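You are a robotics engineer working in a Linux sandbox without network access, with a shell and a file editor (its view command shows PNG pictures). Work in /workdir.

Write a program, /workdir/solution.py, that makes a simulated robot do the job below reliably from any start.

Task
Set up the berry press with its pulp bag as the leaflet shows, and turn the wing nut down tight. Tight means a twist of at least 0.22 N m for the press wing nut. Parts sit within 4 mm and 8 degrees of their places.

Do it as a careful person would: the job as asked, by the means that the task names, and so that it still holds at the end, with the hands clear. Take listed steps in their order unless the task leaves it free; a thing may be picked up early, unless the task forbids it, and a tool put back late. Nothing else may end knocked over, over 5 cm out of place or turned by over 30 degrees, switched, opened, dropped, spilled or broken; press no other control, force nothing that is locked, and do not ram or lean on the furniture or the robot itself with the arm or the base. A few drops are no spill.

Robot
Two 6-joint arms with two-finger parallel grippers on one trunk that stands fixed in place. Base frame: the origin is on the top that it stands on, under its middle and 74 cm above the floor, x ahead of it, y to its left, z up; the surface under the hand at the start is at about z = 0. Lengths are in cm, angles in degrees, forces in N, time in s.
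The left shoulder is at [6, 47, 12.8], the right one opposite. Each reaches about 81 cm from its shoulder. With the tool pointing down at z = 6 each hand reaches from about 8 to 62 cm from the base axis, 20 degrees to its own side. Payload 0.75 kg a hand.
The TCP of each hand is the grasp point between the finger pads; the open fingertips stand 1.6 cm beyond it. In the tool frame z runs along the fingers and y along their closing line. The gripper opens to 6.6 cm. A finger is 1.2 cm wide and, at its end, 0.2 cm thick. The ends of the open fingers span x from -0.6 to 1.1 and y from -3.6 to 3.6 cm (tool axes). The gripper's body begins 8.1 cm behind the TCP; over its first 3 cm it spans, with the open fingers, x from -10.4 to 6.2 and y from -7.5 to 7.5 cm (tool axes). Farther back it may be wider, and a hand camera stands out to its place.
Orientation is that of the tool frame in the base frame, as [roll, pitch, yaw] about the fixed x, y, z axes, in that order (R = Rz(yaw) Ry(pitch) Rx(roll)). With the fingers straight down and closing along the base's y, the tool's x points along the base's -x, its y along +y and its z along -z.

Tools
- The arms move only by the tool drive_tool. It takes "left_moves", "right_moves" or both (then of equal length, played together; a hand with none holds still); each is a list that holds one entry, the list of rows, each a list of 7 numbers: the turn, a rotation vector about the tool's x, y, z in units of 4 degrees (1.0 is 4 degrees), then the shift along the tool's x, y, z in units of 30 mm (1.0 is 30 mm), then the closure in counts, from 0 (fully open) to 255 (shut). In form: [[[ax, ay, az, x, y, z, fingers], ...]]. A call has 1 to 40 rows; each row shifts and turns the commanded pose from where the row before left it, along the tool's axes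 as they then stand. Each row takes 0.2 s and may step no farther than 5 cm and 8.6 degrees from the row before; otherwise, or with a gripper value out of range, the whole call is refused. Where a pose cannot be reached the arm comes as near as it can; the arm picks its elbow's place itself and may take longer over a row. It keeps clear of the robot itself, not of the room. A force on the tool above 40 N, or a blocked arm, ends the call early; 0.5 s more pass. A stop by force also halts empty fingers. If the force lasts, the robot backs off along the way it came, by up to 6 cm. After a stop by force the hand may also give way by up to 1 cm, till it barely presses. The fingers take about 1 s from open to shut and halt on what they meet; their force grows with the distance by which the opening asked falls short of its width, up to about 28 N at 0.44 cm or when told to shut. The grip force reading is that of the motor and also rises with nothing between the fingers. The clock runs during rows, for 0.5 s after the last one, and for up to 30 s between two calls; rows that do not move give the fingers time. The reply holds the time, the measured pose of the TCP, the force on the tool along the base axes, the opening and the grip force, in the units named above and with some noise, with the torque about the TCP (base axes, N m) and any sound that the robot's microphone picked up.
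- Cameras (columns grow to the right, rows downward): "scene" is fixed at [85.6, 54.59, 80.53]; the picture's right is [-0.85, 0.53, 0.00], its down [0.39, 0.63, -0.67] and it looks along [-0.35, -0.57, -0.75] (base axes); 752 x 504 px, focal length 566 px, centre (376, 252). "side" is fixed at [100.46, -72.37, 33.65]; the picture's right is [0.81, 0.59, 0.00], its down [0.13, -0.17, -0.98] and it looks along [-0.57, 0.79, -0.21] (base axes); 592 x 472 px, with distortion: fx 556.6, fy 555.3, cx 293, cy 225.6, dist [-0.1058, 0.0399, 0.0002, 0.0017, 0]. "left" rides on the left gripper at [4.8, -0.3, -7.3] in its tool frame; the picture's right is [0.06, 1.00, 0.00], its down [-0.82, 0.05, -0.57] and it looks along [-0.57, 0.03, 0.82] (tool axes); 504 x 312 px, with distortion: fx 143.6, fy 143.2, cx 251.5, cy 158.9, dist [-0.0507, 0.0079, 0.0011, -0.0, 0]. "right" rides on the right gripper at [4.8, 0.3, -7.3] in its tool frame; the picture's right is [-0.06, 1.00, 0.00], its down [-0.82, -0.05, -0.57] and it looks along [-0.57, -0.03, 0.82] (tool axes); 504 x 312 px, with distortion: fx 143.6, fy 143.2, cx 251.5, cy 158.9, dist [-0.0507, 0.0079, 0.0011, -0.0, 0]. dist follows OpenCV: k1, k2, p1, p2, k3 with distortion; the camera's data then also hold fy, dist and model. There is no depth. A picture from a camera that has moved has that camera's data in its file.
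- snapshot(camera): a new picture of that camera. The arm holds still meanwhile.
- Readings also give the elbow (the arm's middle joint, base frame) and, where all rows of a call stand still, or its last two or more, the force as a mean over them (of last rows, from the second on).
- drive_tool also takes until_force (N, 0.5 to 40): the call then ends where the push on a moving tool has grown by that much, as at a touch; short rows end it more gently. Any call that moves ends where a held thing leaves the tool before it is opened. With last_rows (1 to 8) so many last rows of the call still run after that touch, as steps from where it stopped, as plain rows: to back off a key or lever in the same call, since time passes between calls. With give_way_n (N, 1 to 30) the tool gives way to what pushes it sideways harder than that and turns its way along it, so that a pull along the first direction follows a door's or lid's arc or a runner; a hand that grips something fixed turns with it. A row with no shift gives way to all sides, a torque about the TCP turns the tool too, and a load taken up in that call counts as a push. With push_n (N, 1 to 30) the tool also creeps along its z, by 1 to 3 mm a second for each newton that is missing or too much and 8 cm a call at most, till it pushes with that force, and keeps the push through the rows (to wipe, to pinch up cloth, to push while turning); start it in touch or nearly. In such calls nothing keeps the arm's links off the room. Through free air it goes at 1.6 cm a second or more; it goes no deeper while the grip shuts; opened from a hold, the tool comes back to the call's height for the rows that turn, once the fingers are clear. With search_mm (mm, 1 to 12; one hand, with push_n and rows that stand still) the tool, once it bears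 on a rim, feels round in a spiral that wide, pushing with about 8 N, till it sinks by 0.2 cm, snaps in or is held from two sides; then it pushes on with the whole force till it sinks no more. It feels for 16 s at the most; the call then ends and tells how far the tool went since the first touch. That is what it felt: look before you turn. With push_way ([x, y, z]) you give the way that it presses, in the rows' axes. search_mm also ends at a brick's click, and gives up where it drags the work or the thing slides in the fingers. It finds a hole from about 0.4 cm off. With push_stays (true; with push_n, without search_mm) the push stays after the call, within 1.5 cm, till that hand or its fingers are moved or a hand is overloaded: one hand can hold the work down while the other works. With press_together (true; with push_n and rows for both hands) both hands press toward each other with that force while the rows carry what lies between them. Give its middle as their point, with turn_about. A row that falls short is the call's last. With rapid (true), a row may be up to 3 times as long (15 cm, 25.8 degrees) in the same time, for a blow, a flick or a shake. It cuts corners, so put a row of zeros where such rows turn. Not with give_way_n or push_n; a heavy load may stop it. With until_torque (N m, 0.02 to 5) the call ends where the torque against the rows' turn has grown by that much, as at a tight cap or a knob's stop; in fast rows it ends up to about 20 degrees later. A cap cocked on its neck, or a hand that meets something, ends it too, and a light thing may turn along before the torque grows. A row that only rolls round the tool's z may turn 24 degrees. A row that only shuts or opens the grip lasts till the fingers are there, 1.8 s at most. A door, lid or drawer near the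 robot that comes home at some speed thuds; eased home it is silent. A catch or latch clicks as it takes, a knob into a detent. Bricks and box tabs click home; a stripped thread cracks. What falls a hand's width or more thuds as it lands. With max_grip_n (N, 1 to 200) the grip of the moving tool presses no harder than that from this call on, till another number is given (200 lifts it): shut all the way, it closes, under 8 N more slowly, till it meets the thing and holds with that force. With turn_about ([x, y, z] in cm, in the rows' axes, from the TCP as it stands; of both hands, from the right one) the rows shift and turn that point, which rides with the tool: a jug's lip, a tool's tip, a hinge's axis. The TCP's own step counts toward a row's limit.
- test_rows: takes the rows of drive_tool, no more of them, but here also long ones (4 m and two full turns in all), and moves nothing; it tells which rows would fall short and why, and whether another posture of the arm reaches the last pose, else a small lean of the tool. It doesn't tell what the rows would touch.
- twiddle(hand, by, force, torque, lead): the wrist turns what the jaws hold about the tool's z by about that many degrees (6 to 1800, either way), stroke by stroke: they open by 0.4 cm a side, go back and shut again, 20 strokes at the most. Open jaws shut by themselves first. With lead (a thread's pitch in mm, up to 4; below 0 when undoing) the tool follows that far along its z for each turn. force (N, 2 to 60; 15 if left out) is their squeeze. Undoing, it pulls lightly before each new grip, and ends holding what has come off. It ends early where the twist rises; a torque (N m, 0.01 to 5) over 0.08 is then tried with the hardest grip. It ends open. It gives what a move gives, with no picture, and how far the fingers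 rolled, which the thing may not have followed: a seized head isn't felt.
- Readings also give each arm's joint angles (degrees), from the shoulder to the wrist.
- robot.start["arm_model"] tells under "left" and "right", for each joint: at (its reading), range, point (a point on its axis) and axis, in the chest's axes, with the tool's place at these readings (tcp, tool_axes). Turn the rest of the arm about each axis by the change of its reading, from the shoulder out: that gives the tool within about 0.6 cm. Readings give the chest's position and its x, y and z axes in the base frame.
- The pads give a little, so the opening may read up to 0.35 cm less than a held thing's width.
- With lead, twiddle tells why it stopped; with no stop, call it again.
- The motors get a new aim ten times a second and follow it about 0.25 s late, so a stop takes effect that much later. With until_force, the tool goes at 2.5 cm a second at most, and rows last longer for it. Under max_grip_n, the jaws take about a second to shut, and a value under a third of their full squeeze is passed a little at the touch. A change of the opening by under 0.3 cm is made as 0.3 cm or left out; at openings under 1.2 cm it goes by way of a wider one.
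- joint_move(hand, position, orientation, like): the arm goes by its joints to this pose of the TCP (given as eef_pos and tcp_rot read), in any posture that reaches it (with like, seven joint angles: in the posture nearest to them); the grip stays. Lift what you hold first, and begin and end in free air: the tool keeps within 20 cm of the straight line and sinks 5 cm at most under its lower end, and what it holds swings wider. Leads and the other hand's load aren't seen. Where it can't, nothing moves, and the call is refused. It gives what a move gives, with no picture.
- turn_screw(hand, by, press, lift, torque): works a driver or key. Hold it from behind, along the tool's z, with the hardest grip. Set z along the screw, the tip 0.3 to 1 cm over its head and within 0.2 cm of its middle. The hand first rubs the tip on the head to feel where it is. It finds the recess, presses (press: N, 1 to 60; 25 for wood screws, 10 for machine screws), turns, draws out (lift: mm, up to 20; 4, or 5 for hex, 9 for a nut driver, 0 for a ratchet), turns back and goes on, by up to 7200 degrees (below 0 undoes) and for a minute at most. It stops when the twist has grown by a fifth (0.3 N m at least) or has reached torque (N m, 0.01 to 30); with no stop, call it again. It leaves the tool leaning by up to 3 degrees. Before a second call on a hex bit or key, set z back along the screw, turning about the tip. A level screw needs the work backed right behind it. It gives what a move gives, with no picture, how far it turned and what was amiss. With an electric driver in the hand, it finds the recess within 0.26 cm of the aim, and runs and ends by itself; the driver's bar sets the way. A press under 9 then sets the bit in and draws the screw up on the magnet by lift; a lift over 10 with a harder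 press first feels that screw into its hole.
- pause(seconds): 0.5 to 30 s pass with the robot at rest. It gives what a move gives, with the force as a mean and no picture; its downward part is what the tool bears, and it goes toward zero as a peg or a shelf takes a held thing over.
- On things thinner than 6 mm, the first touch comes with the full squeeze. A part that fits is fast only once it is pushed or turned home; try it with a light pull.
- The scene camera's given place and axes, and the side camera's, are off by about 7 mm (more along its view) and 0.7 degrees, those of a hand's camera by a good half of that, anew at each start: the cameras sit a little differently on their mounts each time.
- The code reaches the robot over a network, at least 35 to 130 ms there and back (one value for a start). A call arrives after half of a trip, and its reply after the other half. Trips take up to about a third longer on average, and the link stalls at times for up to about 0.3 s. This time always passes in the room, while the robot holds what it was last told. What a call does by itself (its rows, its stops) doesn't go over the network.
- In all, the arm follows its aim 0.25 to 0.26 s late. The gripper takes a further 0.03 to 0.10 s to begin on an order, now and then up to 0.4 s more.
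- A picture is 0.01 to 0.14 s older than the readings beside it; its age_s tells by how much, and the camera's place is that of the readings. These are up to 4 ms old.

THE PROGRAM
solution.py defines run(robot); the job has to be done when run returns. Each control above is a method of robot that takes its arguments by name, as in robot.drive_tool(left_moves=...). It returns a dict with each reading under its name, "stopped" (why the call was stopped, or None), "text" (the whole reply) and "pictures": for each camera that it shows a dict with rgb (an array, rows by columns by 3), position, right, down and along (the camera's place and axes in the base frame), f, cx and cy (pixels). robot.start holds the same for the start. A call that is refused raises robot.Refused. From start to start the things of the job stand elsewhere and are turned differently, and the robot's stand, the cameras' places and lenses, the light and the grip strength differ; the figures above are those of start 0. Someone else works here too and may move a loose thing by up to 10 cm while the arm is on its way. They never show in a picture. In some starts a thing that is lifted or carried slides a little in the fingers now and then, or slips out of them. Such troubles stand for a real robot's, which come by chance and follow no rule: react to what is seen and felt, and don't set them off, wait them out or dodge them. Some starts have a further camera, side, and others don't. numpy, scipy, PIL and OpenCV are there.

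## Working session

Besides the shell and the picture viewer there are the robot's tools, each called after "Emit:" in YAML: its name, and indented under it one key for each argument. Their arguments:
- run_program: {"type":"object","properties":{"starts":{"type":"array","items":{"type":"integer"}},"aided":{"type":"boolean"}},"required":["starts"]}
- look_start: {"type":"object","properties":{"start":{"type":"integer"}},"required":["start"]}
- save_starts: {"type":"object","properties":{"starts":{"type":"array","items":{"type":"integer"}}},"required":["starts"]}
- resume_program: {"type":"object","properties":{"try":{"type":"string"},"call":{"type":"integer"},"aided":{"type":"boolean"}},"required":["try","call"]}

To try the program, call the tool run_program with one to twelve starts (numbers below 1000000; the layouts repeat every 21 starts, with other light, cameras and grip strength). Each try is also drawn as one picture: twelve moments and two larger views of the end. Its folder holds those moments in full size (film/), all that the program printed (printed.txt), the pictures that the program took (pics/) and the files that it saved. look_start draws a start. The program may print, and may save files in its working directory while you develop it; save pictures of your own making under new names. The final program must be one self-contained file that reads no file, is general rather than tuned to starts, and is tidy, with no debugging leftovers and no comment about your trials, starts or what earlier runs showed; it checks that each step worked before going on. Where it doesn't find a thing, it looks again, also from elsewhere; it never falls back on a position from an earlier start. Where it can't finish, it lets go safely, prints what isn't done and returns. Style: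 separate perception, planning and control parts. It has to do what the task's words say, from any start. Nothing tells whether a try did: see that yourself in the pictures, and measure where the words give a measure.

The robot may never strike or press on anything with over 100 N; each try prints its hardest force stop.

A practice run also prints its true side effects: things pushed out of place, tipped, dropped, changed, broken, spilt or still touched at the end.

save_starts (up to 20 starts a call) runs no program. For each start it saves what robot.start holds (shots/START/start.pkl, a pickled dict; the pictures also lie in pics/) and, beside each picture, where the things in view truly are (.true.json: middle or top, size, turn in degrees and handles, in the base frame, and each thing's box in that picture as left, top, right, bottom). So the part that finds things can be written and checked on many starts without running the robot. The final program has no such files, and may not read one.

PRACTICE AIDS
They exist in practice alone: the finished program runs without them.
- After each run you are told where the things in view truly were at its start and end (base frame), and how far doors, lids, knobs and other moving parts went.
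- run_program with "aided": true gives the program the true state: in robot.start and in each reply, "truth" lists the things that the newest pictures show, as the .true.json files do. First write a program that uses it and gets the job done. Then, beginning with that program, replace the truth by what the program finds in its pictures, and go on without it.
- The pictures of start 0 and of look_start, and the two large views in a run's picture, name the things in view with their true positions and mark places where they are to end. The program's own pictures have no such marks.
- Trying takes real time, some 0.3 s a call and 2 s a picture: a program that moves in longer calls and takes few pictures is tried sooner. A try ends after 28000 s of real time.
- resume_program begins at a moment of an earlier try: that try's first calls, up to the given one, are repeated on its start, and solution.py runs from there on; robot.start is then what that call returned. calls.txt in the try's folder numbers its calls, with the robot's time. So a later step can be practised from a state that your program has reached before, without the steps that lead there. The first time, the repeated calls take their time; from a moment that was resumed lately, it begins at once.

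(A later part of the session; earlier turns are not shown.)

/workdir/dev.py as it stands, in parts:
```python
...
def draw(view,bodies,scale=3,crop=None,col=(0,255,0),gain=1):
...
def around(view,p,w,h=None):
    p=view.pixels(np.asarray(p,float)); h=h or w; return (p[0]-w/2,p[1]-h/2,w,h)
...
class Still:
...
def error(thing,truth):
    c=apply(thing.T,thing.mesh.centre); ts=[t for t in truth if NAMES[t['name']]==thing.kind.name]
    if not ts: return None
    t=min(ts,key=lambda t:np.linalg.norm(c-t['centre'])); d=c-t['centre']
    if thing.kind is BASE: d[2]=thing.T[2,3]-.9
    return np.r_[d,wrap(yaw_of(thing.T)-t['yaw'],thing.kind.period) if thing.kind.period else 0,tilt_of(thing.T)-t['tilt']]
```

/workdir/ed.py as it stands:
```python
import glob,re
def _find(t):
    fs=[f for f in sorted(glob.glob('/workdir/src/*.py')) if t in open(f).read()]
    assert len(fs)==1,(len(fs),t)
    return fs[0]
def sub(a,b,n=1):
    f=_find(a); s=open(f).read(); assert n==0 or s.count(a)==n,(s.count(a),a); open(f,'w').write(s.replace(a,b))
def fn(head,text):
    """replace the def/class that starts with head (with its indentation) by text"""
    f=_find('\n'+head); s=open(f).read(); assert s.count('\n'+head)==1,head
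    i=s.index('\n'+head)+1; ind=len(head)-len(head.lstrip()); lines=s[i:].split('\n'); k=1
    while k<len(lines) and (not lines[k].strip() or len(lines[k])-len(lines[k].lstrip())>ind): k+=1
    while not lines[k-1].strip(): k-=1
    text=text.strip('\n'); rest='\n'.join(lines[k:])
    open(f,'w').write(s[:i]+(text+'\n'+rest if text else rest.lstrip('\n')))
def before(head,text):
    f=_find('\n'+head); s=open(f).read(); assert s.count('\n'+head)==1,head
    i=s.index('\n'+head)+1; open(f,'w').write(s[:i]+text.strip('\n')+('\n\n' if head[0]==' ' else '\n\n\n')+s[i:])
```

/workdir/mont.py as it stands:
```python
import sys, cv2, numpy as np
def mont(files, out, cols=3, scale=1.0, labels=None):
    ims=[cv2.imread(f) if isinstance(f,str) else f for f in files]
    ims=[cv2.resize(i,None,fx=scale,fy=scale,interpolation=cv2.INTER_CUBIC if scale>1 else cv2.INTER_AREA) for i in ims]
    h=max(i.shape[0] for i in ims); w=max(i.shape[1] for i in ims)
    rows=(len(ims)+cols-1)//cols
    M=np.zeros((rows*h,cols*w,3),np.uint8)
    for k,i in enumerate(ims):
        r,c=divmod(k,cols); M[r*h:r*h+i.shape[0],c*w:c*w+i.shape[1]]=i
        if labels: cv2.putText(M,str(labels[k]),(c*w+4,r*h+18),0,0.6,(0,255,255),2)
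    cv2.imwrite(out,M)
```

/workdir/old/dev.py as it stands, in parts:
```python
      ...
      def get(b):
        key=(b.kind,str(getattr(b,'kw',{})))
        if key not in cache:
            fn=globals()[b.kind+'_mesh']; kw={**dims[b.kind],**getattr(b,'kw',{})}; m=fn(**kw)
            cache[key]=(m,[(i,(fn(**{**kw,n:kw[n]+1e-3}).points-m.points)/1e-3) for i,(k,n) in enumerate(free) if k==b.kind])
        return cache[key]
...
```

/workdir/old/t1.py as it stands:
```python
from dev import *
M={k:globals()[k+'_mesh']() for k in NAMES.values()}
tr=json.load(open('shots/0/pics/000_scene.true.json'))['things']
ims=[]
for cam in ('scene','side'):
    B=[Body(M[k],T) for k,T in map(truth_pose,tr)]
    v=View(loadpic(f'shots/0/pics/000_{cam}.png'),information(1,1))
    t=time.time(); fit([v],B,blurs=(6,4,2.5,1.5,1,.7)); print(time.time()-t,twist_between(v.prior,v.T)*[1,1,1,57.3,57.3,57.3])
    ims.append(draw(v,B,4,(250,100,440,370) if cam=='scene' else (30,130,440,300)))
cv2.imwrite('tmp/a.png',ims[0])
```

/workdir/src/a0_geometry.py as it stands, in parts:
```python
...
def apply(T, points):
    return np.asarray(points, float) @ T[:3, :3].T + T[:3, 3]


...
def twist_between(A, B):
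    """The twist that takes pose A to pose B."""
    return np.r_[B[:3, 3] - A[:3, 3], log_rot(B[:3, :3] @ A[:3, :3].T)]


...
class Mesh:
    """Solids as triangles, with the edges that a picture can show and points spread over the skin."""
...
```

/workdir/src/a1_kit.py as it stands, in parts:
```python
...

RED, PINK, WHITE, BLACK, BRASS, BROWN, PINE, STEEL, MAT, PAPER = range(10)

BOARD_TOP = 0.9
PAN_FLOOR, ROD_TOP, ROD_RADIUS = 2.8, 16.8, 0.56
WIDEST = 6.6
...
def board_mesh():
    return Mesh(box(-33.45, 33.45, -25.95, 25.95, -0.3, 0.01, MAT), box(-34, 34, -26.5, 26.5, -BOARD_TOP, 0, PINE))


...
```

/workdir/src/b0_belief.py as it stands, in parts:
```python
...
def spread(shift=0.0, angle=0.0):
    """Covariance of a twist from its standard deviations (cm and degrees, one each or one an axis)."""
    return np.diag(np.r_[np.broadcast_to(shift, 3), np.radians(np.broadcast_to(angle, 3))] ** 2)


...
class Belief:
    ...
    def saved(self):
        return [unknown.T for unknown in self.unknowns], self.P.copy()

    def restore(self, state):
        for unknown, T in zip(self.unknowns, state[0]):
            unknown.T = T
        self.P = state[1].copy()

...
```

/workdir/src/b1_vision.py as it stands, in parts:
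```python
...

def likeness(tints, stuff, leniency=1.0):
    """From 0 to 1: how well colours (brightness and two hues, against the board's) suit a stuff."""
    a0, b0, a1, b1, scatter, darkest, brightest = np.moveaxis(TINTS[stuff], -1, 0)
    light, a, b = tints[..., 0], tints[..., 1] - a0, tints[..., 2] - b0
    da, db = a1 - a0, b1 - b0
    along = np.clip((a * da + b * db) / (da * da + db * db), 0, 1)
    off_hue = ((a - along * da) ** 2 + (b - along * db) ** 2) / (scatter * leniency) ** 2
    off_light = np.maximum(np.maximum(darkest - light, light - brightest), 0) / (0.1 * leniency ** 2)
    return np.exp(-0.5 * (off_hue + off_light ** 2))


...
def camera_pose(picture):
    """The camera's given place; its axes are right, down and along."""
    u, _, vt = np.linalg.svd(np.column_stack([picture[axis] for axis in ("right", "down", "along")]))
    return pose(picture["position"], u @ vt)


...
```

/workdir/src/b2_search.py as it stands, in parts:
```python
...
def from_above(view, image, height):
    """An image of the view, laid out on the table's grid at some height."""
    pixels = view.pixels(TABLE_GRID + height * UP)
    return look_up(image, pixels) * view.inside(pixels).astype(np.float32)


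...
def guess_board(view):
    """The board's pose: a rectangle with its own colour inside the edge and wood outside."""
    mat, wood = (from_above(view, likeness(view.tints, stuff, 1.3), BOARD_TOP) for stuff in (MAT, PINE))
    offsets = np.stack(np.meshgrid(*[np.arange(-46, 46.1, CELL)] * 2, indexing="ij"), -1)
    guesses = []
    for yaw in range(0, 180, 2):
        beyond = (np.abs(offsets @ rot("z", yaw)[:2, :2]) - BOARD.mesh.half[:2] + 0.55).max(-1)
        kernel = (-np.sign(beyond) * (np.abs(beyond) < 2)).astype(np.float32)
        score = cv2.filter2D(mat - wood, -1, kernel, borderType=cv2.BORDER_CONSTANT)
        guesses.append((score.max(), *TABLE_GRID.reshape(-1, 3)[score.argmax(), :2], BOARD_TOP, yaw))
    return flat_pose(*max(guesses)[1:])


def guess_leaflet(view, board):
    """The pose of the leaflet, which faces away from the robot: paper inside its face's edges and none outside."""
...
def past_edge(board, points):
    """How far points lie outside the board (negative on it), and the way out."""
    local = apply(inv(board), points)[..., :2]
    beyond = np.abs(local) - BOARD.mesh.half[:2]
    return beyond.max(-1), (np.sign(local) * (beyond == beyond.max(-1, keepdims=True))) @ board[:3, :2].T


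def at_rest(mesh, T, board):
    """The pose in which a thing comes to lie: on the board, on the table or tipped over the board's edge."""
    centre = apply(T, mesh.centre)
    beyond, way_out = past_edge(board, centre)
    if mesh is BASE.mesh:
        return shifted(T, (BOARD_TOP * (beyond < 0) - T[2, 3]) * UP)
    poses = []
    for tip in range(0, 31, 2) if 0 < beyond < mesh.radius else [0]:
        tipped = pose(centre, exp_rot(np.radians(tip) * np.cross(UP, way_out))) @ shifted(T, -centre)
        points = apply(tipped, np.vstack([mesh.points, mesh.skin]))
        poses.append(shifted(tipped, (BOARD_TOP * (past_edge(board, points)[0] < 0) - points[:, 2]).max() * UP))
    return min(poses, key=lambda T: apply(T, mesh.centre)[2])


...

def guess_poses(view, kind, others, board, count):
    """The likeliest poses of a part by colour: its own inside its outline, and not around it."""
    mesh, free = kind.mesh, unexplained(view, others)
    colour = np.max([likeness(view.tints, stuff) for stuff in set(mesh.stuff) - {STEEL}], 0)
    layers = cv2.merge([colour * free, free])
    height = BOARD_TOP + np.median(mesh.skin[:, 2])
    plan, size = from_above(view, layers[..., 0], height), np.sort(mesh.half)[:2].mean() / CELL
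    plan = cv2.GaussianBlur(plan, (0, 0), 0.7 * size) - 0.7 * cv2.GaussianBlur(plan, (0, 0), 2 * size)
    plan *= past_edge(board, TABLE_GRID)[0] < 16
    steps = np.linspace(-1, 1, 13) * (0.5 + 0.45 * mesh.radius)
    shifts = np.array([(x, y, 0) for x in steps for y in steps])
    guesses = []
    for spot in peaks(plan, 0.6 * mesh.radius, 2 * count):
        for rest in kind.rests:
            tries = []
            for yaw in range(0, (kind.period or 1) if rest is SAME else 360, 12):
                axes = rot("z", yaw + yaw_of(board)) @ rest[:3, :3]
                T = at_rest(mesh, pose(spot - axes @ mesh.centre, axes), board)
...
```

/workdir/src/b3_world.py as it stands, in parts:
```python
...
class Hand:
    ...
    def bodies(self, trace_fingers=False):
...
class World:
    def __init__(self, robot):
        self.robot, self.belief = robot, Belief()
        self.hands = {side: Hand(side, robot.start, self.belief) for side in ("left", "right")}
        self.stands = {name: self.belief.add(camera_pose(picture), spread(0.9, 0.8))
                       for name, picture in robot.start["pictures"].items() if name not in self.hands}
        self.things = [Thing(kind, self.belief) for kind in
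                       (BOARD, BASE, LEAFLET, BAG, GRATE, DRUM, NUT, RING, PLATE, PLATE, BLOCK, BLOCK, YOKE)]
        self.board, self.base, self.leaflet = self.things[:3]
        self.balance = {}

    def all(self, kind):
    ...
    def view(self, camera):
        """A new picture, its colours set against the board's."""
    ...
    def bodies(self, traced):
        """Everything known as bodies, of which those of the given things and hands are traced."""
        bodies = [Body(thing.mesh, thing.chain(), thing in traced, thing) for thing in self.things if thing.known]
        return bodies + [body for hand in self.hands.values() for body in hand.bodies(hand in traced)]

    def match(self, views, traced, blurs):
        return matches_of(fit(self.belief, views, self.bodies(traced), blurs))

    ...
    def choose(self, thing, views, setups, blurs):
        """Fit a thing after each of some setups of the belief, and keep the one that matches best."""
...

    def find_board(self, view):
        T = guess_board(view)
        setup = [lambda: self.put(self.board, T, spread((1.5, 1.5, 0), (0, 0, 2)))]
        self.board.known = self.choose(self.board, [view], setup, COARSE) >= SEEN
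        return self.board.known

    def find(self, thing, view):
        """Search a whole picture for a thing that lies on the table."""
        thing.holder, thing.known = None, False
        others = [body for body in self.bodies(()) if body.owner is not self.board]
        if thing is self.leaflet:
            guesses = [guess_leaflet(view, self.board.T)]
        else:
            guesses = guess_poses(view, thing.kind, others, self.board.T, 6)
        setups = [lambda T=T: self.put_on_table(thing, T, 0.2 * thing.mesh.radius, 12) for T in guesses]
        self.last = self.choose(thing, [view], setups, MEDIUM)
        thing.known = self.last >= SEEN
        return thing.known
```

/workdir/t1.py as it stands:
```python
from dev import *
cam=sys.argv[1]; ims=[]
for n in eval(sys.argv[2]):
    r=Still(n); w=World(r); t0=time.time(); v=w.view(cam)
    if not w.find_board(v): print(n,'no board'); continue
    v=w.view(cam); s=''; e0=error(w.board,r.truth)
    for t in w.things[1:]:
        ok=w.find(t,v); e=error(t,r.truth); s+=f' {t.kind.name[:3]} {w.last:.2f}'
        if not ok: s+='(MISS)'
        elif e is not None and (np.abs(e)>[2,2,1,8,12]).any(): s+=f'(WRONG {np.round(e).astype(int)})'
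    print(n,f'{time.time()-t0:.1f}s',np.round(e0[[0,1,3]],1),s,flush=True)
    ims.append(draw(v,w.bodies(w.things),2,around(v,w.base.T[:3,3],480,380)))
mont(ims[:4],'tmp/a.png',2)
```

View /workdir/tmp/a.png

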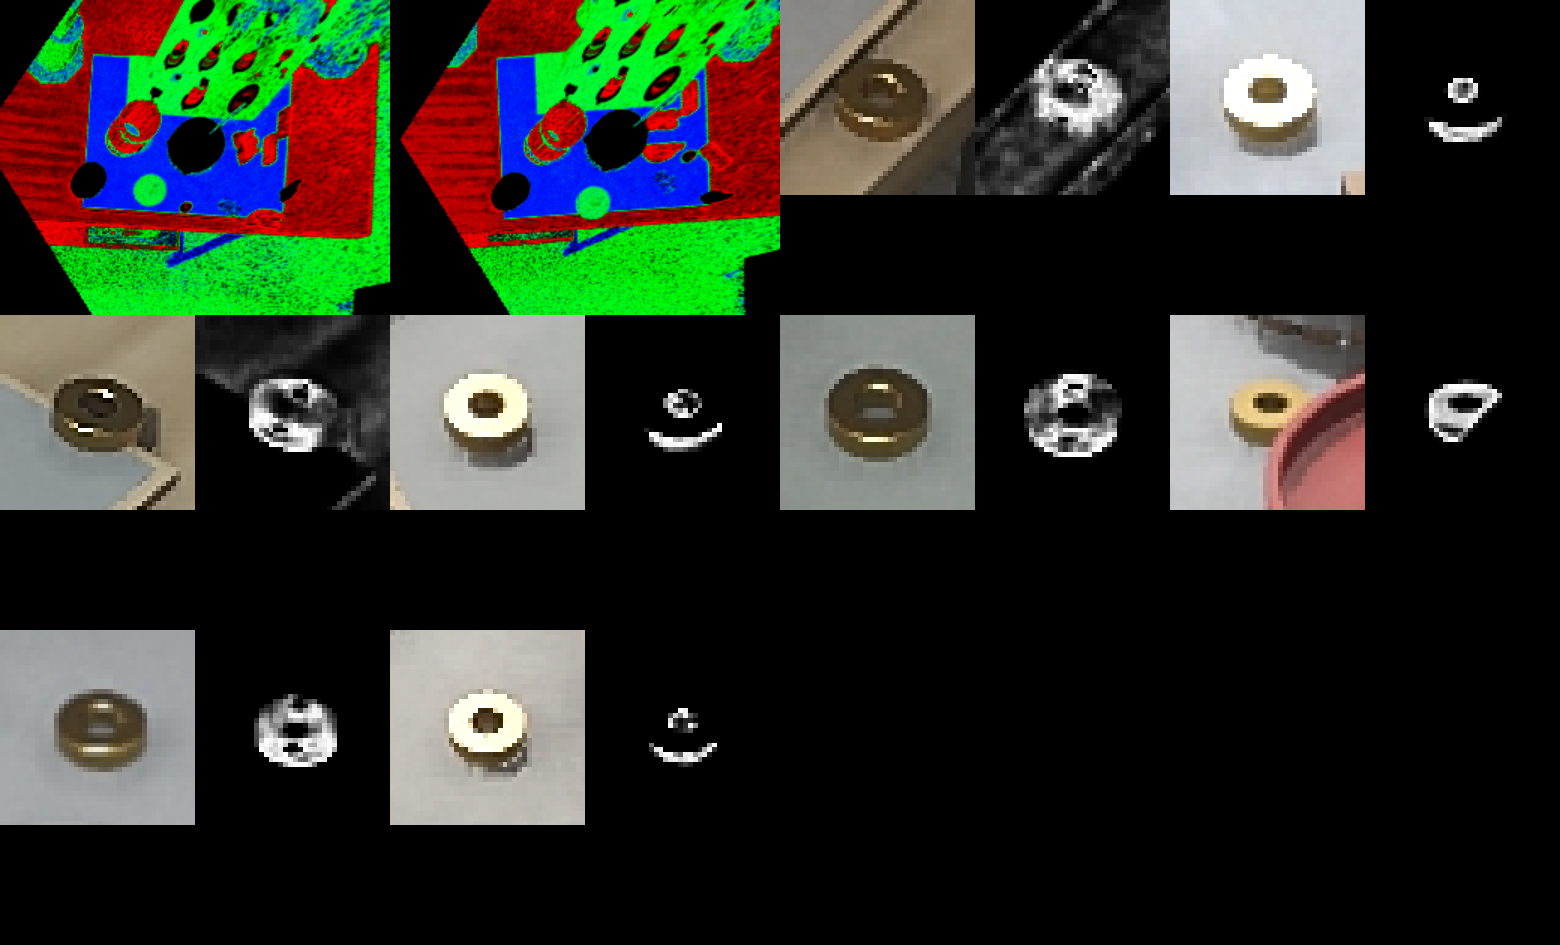

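```bash
cd /workdir && python - <<'E'
from ed import *
sub("STEEL, MAT, PAPER = range(10)","STEEL, MAT, PAPER, TABLE = range(11)")
sub("BOARD_TOP = 0.9\n","BOARD_TOP, BOARD_LIP = 0.9, 0.55\n")
sub("Mesh(box(-33.45, 33.45, -25.95, 25.95, -0.3, 0.01, MAT), box(-34, 34, -26.5, 26.5, -BOARD_TOP, 0, PINE))","Mesh(box(-33.45, 33.45, -25.95, 25.95, -0.01, 0, MAT), smooth=True)")
s=open('src/b1_vision.py').read(); i=s.index('TINTS = '); j=s.index('def likeness')
open('src/b1_vision.py','w').write(s[:i]+'''TINTS = np.array([(0.27, 0.02, 0.90, 0.06, 0.040, -9, 9),      # RED
                  (0.15, -0.05, 0.52, -0.18, 0.035, -9, 9),    # PINK
                  (0.01, 0.01, 0.04, 0.05, 0.030, 0.15, 9),    # WHITE
                  (0.01, 0.00, 0.03, 0.01, 0.030, -9, -0.55),  # BLACK
                  (0.10, 0.27, 0.26, 0.58, 0.035, -9, 9),      # BRASS
                  (0.16, 0.14, 0.27, 0.28, 0.025, -9, -0.1),   # BROWN
                  (0.12, 0.14, 0.24, 0.29, 0.025, -9, 9),      # PINE
                  (0.03, 0.02, 0.15, 0.06, 0.040, -9, 9),      # STEEL
                  (-0.01, -0.01, 0.00, 0.00, 0.018, -9, 0.12),  # MAT
                  (0.03, 0.04, 0.06, 0.06, 0.018, -9, 9),      # PAPER
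                  (0.09, 0.14, 0.13, 0.21, 0.018, -0.4, 9)],   # TABLE
                 np.float32)
GLARE = 0.2


'''+s[j:])
sub("    return np.exp(-0.5 * (off_hue + off_light ** 2))","    return np.maximum(np.exp(-0.5 * (off_hue + off_light ** 2)), (light > GLARE) & (stuff == BRASS))")
sub("- BOARD.mesh.half[:2] + 0.55).max(-1)","- BOARD.mesh.half[:2]).max(-1)")
sub("beyond = np.abs(local) - BOARD.mesh.half[:2]","beyond = np.abs(local) - BOARD.mesh.half[:2] - BOARD_LIP")
before('def at_rest','''
def guess_table(view, board):
    """The cells of the grid that are on the table top and not far from the board."""
    beyond = past_edge(board, TABLE_GRID)[0]
    top = (cv2.blur(from_above(view, likeness(view.tints, TABLE, 2), 0), (3, 3)) > 0.5) | (beyond < 1)
    labels = cv2.connectedComponents(cv2.morphologyEx(top.astype(np.uint8), cv2.MORPH_OPEN, np.ones((5, 5))))[1]
    hull = cv2.convexHull(np.argwhere(labels.T == labels.flat[beyond.argmin()]).astype(np.int32))
    beside = apply(inv(board), TABLE_GRID)[..., 1] > -BOARD.mesh.half[1]
    return ((cv2.fillConvexPoly(np.zeros(top.shape, np.uint8), hull, 1) > 0) | beside) & (beyond < 22)
''')
sub("def guess_poses(view, kind, others, board, count):","def guess_poses(view, kind, others, board, table, count):")
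sub("    layers = cv2.merge([colour * free, free])","    layers = cv2.merge([colour * (1 - 0.8 * likeness(view.tints, TABLE)) * free, free])")
sub("from_above(view, layers[..., 0], height), np","from_above(view, layers[..., 0], height) * table, np")
sub("    plan *= past_edge(board, TABLE_GRID)[0] < 16\n","")
sub("others, self.board.T, 6)","others, self.board.T, self.table, 6)")
sub("        return self.board.known\n","        self.table = guess_table(view, self.board.T)\n        return self.board.known\n")
sub("        self.balance = {}\n","        self.balance, self.table = {}, None\n")
sub('''        T = guess_board(view)
        setup = [lambda: self.put(self.board, T, spread((1.5, 1.5, 0), (0, 0, 2)))]
        self.board.known = self.choose(self.board, [view], setup, COARSE) >= SEEN''','''        setup = [lambda: self.put(self.board, guess_board(view), spread((1.5, 1.5, 0), (0, 0, 2)))]
        self.board.known = self.choose(self.board, [view], setup, COARSE) >= SEEN''')
E
export OMP_NUM_THREADS=1 OPENBLAS_NUM_THREADS=1; sed -i 's/>\[2,2,1,8,12\]/>[2.5,2.5,1,8,20]/' t1.py; (python t1.py scene "range(20,40)" > tmp/o2.txt &) ; python t1.py scene "range(20)" > tmp/o1.txt; sleep 6; cat tmp/o[12].txt | grep -E 'MISS|WRONG|no b'
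```

```text
0 5.6s [-0.6 -0.2  0.2]  bas 0.81 lea 0.71 bag 0.71 gra 0.80 dru 0.64 nut 0.66 rin 0.80 pla 0.77 pla 0.77 blo 0.73 blo 0.68 yok 0.25(MISS)
1 no board
2 no board
3 no board
4 4.9s [-3.5  0.5 -2.6]  bas 0.71(WRONG [-4  0  0  0  0]) lea 0.42(WRONG [-5  3  0 -2  0]) bag 0.67(WRONG [-4  0  0  0  0]) gra 0.75(WRONG [-4  0  0  0  0]) dru 0.57(WRONG [-5  1  0  0  0]) nut 0.81 rin 0.30(MISS) pla 0.82(WRONG [-4  1  0 -2  0]) pla 0.77(WRONG [-3  0  0 -3  0]) blo 0.85 blo 0.84(WRONG [-3  0  0 -4  0]) yok 0.74
6 no board
7 no board
8 no board
9 no board
12 no board
13 5.2s [-0.6 -0.9  0.6]  bas 0.74 lea 0.54 bag 0.70 gra 0.76 dru 0.63 nut 0.64 rin 0.58(WRONG [-1 -3  1  0 84]) pla 0.75 pla 0.68 blo 0.81 blo 0.77 yok 0.64
14 no board
15 no board
16 no board
20 no board
21 5.4s [-0.  -1.2  0.3]  bas 0.82 lea 0.55 bag 0.76 gra 0.86 dru 0.62 nut 0.71 rin 0.39(MISS) pla 0.79 pla 0.76 blo 0.87 blo 0.83 yok 0.70
22 5.3s [-1.7  0.4 -0.8]  bas 0.82 lea 0.68 bag 0.64 gra 0.72 dru 0.12(MISS) nut 0.80 rin 0.79 pla 0.78 pla 0.46(WRONG [   8  -35    0 -134    0]) blo 0.77 blo 0.74 yok 0.76
24 no board
28 5.3s [-0.7 -0.1 -0.5]  bas 0.82 lea 0.71 bag 0.80(WRONG [-2 -2 -1  0  1]) gra 0.83 dru 0.66 nut 0.56 rin 0.75 pla 0.76 pla 0.72 blo 0.75 blo 0.75 yok 0.75
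29 no board
31 no board
32 no board
33 no board
35 no board
36 5.4s [-0.2  0.4  0.6]  bas 0.74 lea 0.58 bag 0.64 gra 0.75 dru 0.62 nut 0.67 rin 0.50(WRONG [ 0 -1  1  0 84]) pla 0.74 pla 0.66 blo 0.80 blo 0.68 yok 0.66
```

```bash
cd /workdir && python - <<'E'
from ed import *
fn('    def find_board','''
    def find_board(self, view):
        """Find the board, and the leaflet that hides a good part of it."""
        before, board = self.belief.saved(), guess_board(view)
        self.put(self.board, board, spread((2, 2, 0), (0, 0, 2)))
        self.put(self.leaflet, guess_leaflet(view, board), spread((2, 2, 0), (0, 0, 4)))
        if self.match([view], [self.board, self.leaflet], COARSE).get(self.board, 0) < SEEN - 0.1:
            self.belief.restore(before)
            self.board.known = self.leaflet.known = False
        self.table = guess_table(view, self.board.T)
        return self.board.known
''')
E
export OMP_NUM_THREADS=1 OPENBLAS_NUM_THREADS=1; cat > t2.py <<'E'
from dev import *
ims=[]
for n in range(40):
    r=Still(n); w=World(r); v=w.view('scene'); ok=w.find_board(v); w.board.known=w.leaflet.known=True
    m=w.match([v],w.things,FINE); print(n,ok,error(w.board,r.truth)[[0,1,3]],error(w.leaflet,r.truth)[[0,1,3]],np.array(list(m.values())),twist_between(camera_pose(r.start['pictures']['scene']),v.T)*[1,1,1,57,57,57])
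    if n in (1,4): ims.append(draw(v,w.bodies(w.things),2,around(v,w.board.T[:3,3],480,380)))
mont(ims,'tmp/a.png',2)
E
python t2.py
```

```text
0 True [-0.67 -0.15  0.2 ] [-0.91 -0.3   0.33] [0.5  0.71] [-0.29 -0.15 -0.01  0.1  -0.54  0.06]
1 True [-0.42  0.39 -0.19] [-0.8   1.09  1.12] [0.53 0.55] [-0.28  0.07 -0.51 -0.04  0.   -0.08]
2 True [-0.35  0.73 -0.68] [-0.67  0.61 -0.47] [0.45 0.65] [-0.25 -0.13 -0.37  0.14 -0.03  0.11]
3 True [0.44 0.68 0.39] [0.18 0.58 0.65] [0.46 0.75] [-0.14 -0.09 -0.36  0.21  0.06  0.08]
4 True [-1.38  0.76 -0.73] [-1.92  1.84  0.79] [0.56 0.54] [-0.79  0.27  0.02 -0.14 -0.82 -0.17]
5 True [-0.25  0.88  0.49] [-0.88  1.66  1.46] [0.43 0.58] [ 0.25 -0.26  0.56 -0.17  0.18 -0.06]
6 True [ 0.5  -0.66  0.09] [ 0.15 -0.94  0.37] [0.51 0.75] [-0.4  -0.15 -0.71 -0.05 -0.26  0.08]
7 True [-0.    0.32  0.44] [-0.24 -0.01  0.61] [0.46 0.7 ] [0.18 0.11 0.44 0.16 0.23 0.14]
8 True [-0.61 -0.1   0.84] [-0.97  0.64  2.15] [0.47 0.55] [ 0.1  -0.09  0.12 -0.26  0.48 -0.12]
9 True [-0.36 -0.69 -0.18] [-0.63 -0.92 -0.05] [0.42 0.68] [ 0.1   0.09  0.35 -0.07 -0.03 -0.13]
10 True [-0.25  0.69 -0.82] [-0.44  1.73  0.13] [0.52 0.51] [ 0.19 -0.28  0.17  0.14  0.36 -0.04]
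11 True [-0.58 -0.71  1.32] [-1.1   0.01  2.18] [0.51 0.55] [ 0.74 -0.65  0.7   0.61  0.37  0.14]
12 True [-0.52 -0.32  0.15] [-0.8  -0.48  0.45] [0.38 0.63] [-0.23 -0.45  0.1   0.68  0.02  0.07]
13 True [-0.58 -0.86  0.57] [-0.68 -0.6   3.75] [0.5  0.36] [-0.15 -0.03  0.33 -0.08 -0.28  0.01]
14 True [-0.77 -0.31  0.42] [-1.11 -0.49  0.76] [0.4  0.65] [-0.24 -0.31 -0.04  0.81 -0.06  0.18]
15 True [ 0.13 -0.36  0.56] [-0.25 -0.53  0.87] [0.45 0.69] [ 0.42  0.26  0.62 -0.27  0.28  0.03]
16 True [1.17 0.31 1.18] [ 1.01 -0.11  1.34] [0.48 0.69] [-0.18 -0.18 -0.12  0.28 -0.07  0.09]
17 True [-1.33  1.13  0.03] [-1.94  1.77  0.99] [0.42 0.6 ] [-0.37 -0.17 -0.86  0.43 -0.32  0.07]
18 True [-1.33  1.28  0.28] [-1.78  2.06  1.29] [0.54 0.65] [-0.   -0.33 -0.25  0.34 -0.07  0.12]
19 True [-0.41  0.16  0.07] [-0.63  0.1   0.22] [0.52 0.7 ] [ 0.26  0.44  0.86 -0.19  0.09 -0.06]
20 True [ 0.81 -0.62  1.  ] [ 0.59 -0.94  1.13] [0.47 0.7 ] [ 0.54  0.35  1.34  0.08  0.34 -0.1 ]
21 True [-0.52 -0.92  0.4 ] [-0.76 -0.13  1.23] [0.47 0.54] [ 0.26 -0.44 -0.53  0.6   0.56  0.08]
22 True [-1.66  0.68 -0.72] [-1.87  0.61 -0.67] [0.52 0.67] [-0.22  0.15  0.4  -0.45 -0.84 -0.45]
23 True [-0.11  0.78 -0.89] [-0.3   0.75 -0.69] [0.49 0.8 ] [ 0.25 -0.08  0.64  0.46  0.17 -0.02]
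24 True [0.01 0.58 0.07] [-0.35  0.41  0.09] [0.39 0.71] [ 0.25  0.11  0.73  0.13  0.23 -0.04]
25 True [ 0.21 -1.06  0.1 ] [-0.04 -0.63  2.88] [0.54 0.48] [-0.28 -0.2  -0.39  0.48 -0.61 -0.06]
26 True [0.07 0.81 0.32] [-0.22  0.64  0.5 ] [0.46 0.73] [ 0.42 -0.01  0.21  0.56  1.    0.42]
27 True [-0.46 -0.66 -0.46] [-0.76 -0.8  -0.33] [0.47 0.77] [-0.62 -0.24  0.86  0.32 -1.14 -0.17]
28 True [-0.54  0.19 -0.45] [-0.75  0.27 -0.41] [0.51 0.71] [ 0.18  0.17  1.64 -0.21 -0.13 -0.16]
29 True [-0.89 -1.07  0.64] [-1.38 -1.35  0.97] [0.38 0.69] [-1.   -0.69 -0.58  0.48 -0.53  0.11]
30 True [ 0.35 -0.17  0.38] [ 0.02 -0.43  0.38] [0.51 0.78] [-0.17  0.16  0.5  -0.41 -0.44 -0.18]
31 True [ 0.22 -1.33  0.06] [-0.05 -1.66  0.36] [0.4  0.74] [ 0.21 -0.2   0.91  0.71  0.12  0.09]
32 True [-0.63  1.04 -0.45] [-0.92  1.07 -0.21] [0.4  0.74] [ 0.11  0.13  0.4  -0.1  -0.07 -0.15]
33 True [0.84 0.48 0.61] [0.54 0.11 0.69] [0.37 0.67] [ 0.04  0.16  0.14 -0.07 -0.11 -0.03]
34 True [-0.85 -0.13 -0.12] [-1.13  0.77  0.98] [0.41 0.54] [ 0.2  -0.55  0.62  0.55  0.01  0.05]
35 True [-0.47  0.54  0.32] [-0.87  0.36  0.18] [0.45 0.66] [-0.15 -0.04 -0.51 -0.22 -0.37  0.03]
36 True [-0.18  0.25  0.76] [-0.03  0.38  2.98] [0.49 0.37] [ 0.2  -0.66  1.03  0.62  0.25  0.13]
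37 True [-0.54 -1.01  0.38] [-0.69 -1.13  0.47] [0.5  0.74] [-0.31 -0.4   0.71  0.67 -0.59 -0.11]
38 True [ 1.28  1.52 -0.69] [ 1.03  1.47 -0.54] [0.44 0.71] [0.33 0.04 0.78 0.31 0.35 0.11]
39 True [-1.89 -0.12  0.51] [-1.46  0.08  2.12] [0.54 0.53] [-0.97  0.83  0.61 -0.64 -1.06  0.04]
```

```bash
cd /workdir && python - <<'E'
from ed import *
sub("Mesh(box(-33.45, 33.45, -25.95, 25.95, -0.01, 0, MAT), smooth=True)","Mesh(box(-34, 34, -26.5, 26.5, -BOARD_TOP, 0, PINE), box(-33.45, 33.45, -25.95, 25.95, -0.5, 0.01, MAT))")
sub("BOARD_TOP, BOARD_LIP = 0.9, 0.55\n","BOARD_TOP = 0.9\n")
sub(" - BOARD_LIP","")
sub("- BOARD.mesh.half[:2]).max(-1)","- BOARD.mesh.half[:2] + 0.5).max(-1)")
sub("self.match([view], [self.board, self.leaflet], COARSE)","self.match([view], [self.board], COARSE)")
E
export OMP_NUM_THREADS=1 OPENBLAS_NUM_THREADS=1; (python t1.py scene "range(20,40)" > tmp/o2.txt &) ; python t1.py scene "range(20)" > tmp/o1.txt; sleep 6; cat tmp/o[12].txt | grep -E 'MISS|WRONG|no b';  python t1.py scene "(0,13,22,36)" >/dev/null
```

```text
0 5.1s [-0.7 -0.1  0.2]  bas 0.81 lea 0.70 bag 0.71 gra 0.81 dru 0.64 nut 0.67 rin 0.79 pla 0.77 pla 0.76 blo 0.73 blo 0.69 yok 0.25(MISS)
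8 5.7s [-0.1 -0.6  0.8]  bas 0.79 lea 0.54 bag 0.64 gra 0.83 dru 0.61 nut 0.57(WRONG [  1   0   0 -11  10]) rin 0.78 pla 0.76 pla 0.49 blo 0.85 blo 0.83 yok 0.75
9 5.5s [-0.5 -1.  -0.2]  bas 0.81 lea 0.67 bag 0.62 gra 0.70 dru 0.60 nut 0.51 rin 0.32(MISS) pla 0.77 pla 0.74 blo 0.81 blo 0.75 yok 0.69
10 5.4s [-0.1  0.4 -0.9]  bas 0.80 lea 0.61 bag 0.68 gra 0.80 dru 0.14(MISS) nut 0.66 rin 0.73 pla 0.79 pla 0.76 blo 0.87 blo 0.86 yok 0.74
12 5.6s [ 0.3 -0.3 -0.5]  bas 0.74 lea 0.53 bag 0.58 gra 0.35(MISS) dru 0.62 nut 0.78 rin 0.42(WRONG [  4 -20   1   0  92]) pla 0.74 pla 0.25(MISS) blo 0.75 blo 0.74 yok 0.27(MISS)
13 5.7s [-0.6 -1.   0.6]  bas 0.74 lea 0.42 bag 0.69 gra 0.76 dru 0.63 nut 0.65 rin 0.54(WRONG [ -1  -2   1   0 116]) pla 0.74 pla 0.69 blo 0.81 blo 0.76 yok 0.64
16 6.0s [1.4 0.4 1.2]  bas 0.83 lea 0.71 bag 0.67 gra 0.75 dru 0.67 nut 0.76 rin 0.82 pla 0.83 pla 0.77 blo 0.79 blo 0.77 yok 0.32(MISS)
18 5.5s [-0.7  0.9  0. ]  bas 0.80 lea 0.64 bag 0.68 gra 0.52(WRONG [ 0  3  0  0 13]) dru 0.64 nut 0.74 rin 0.61(WRONG [ 11 -33   1   0  84]) pla 0.77 pla 0.76 blo 0.86 blo 0.80 yok 0.75
21 5.6s [ 0.1 -1.3  0.3]  bas 0.82 lea 0.53 bag 0.75 gra 0.85 dru 0.63 nut 0.63(WRONG [-1 -2  0 14 13]) rin 0.52(WRONG [ 0 -2  1  0 90]) pla 0.78 pla 0.76 blo 0.87 blo 0.83 yok 0.69
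22 5.0s [-1.6  0.4 -0.6]  bas 0.83 lea 0.67 bag 0.64 gra 0.72 dru 0.11(MISS) nut 0.80 rin 0.57(WRONG [-1  1  1  0 98]) pla 0.77 pla 0.47(WRONG [   8  -35    0 -132    0]) blo 0.79 blo 0.73 yok 0.76
23 5.3s [-0.1  0.3 -1.1]  bas 0.81 lea 0.77 bag 0.81(WRONG [-2 -1 -1  0  1]) gra 0.83 dru 0.64 nut 0.71 rin 0.84 pla 0.80 pla 0.77 blo 0.75 blo 0.69 yok 0.79
25 5.5s [-0.1 -1.3  0.2]  bas 0.78 lea 0.40(MISS) bag 0.73 gra 0.81 dru 0.64 nut 0.75 rin 0.15(MISS) pla 0.81 pla 0.76 blo 0.86 blo 0.84 yok 0.65
27 5.3s [-0.5 -0.9 -0.4]  bas 0.79 lea 0.76 bag 0.80 gra 0.77 dru 0.63 nut 0.78 rin 0.77 pla 0.80 pla 0.77 blo 0.74 blo 0.70 yok 0.26(MISS)
29 6.0s [ 1.2 -0.4 -0.3]  bas 0.73 lea 0.47 bag 0.68(WRONG [-1 -2 -1  0  8]) gra 0.76 dru 0.59 nut 0.70 rin 0.76 pla 0.68 pla 0.73 blo 0.67 blo 0.66 yok 0.75
33 5.6s [0.9 0.6 0.3]  bas 0.79 lea 0.64 bag 0.56 gra 0.80 dru 0.61 nut 0.75 rin 0.79 pla 0.75 pla 0.65 blo 0.78 blo 0.75 yok 0.26(MISS)
35 6.2s [-0.3  0.6  0.3]  bas 0.80 lea 0.66 bag 0.58 gra 0.72 dru 0.64 nut 0.77 rin 0.70 pla 0.78 pla 0.78 blo 0.78 blo 0.73 yok 0.33(MISS)
36 5.8s [-0.2  0.5  0.6]  bas 0.74 lea 0.58 bag 0.64 gra 0.75 dru 0.62 nut 0.62 rin 0.47(WRONG [-1 -1  1  0 90]) pla 0.73 pla 0.68 blo 0.80 blo 0.68 yok 0.66
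37 5.8s [-0.6 -1.1  0.4]  bas 0.86 lea 0.74 bag 0.80(WRONG [-1 -3 -1  0  1]) gra 0.72 dru 0.61 nut 0.72 rin 0.85 pla 0.81 pla 0.78 blo 0.79 blo 0.78 yok 0.27(MISS)
39 5.4s [-1.1 -1.   0.4]  bas 0.79 lea 0.60 bag 0.61 gra 0.81 dru 0.65 nut 0.76 rin 0.73 pla 0.77 pla 0.59(WRONG [   0    0    0 -179    0]) blo 0.88 blo 0.82 yok 0.79
```

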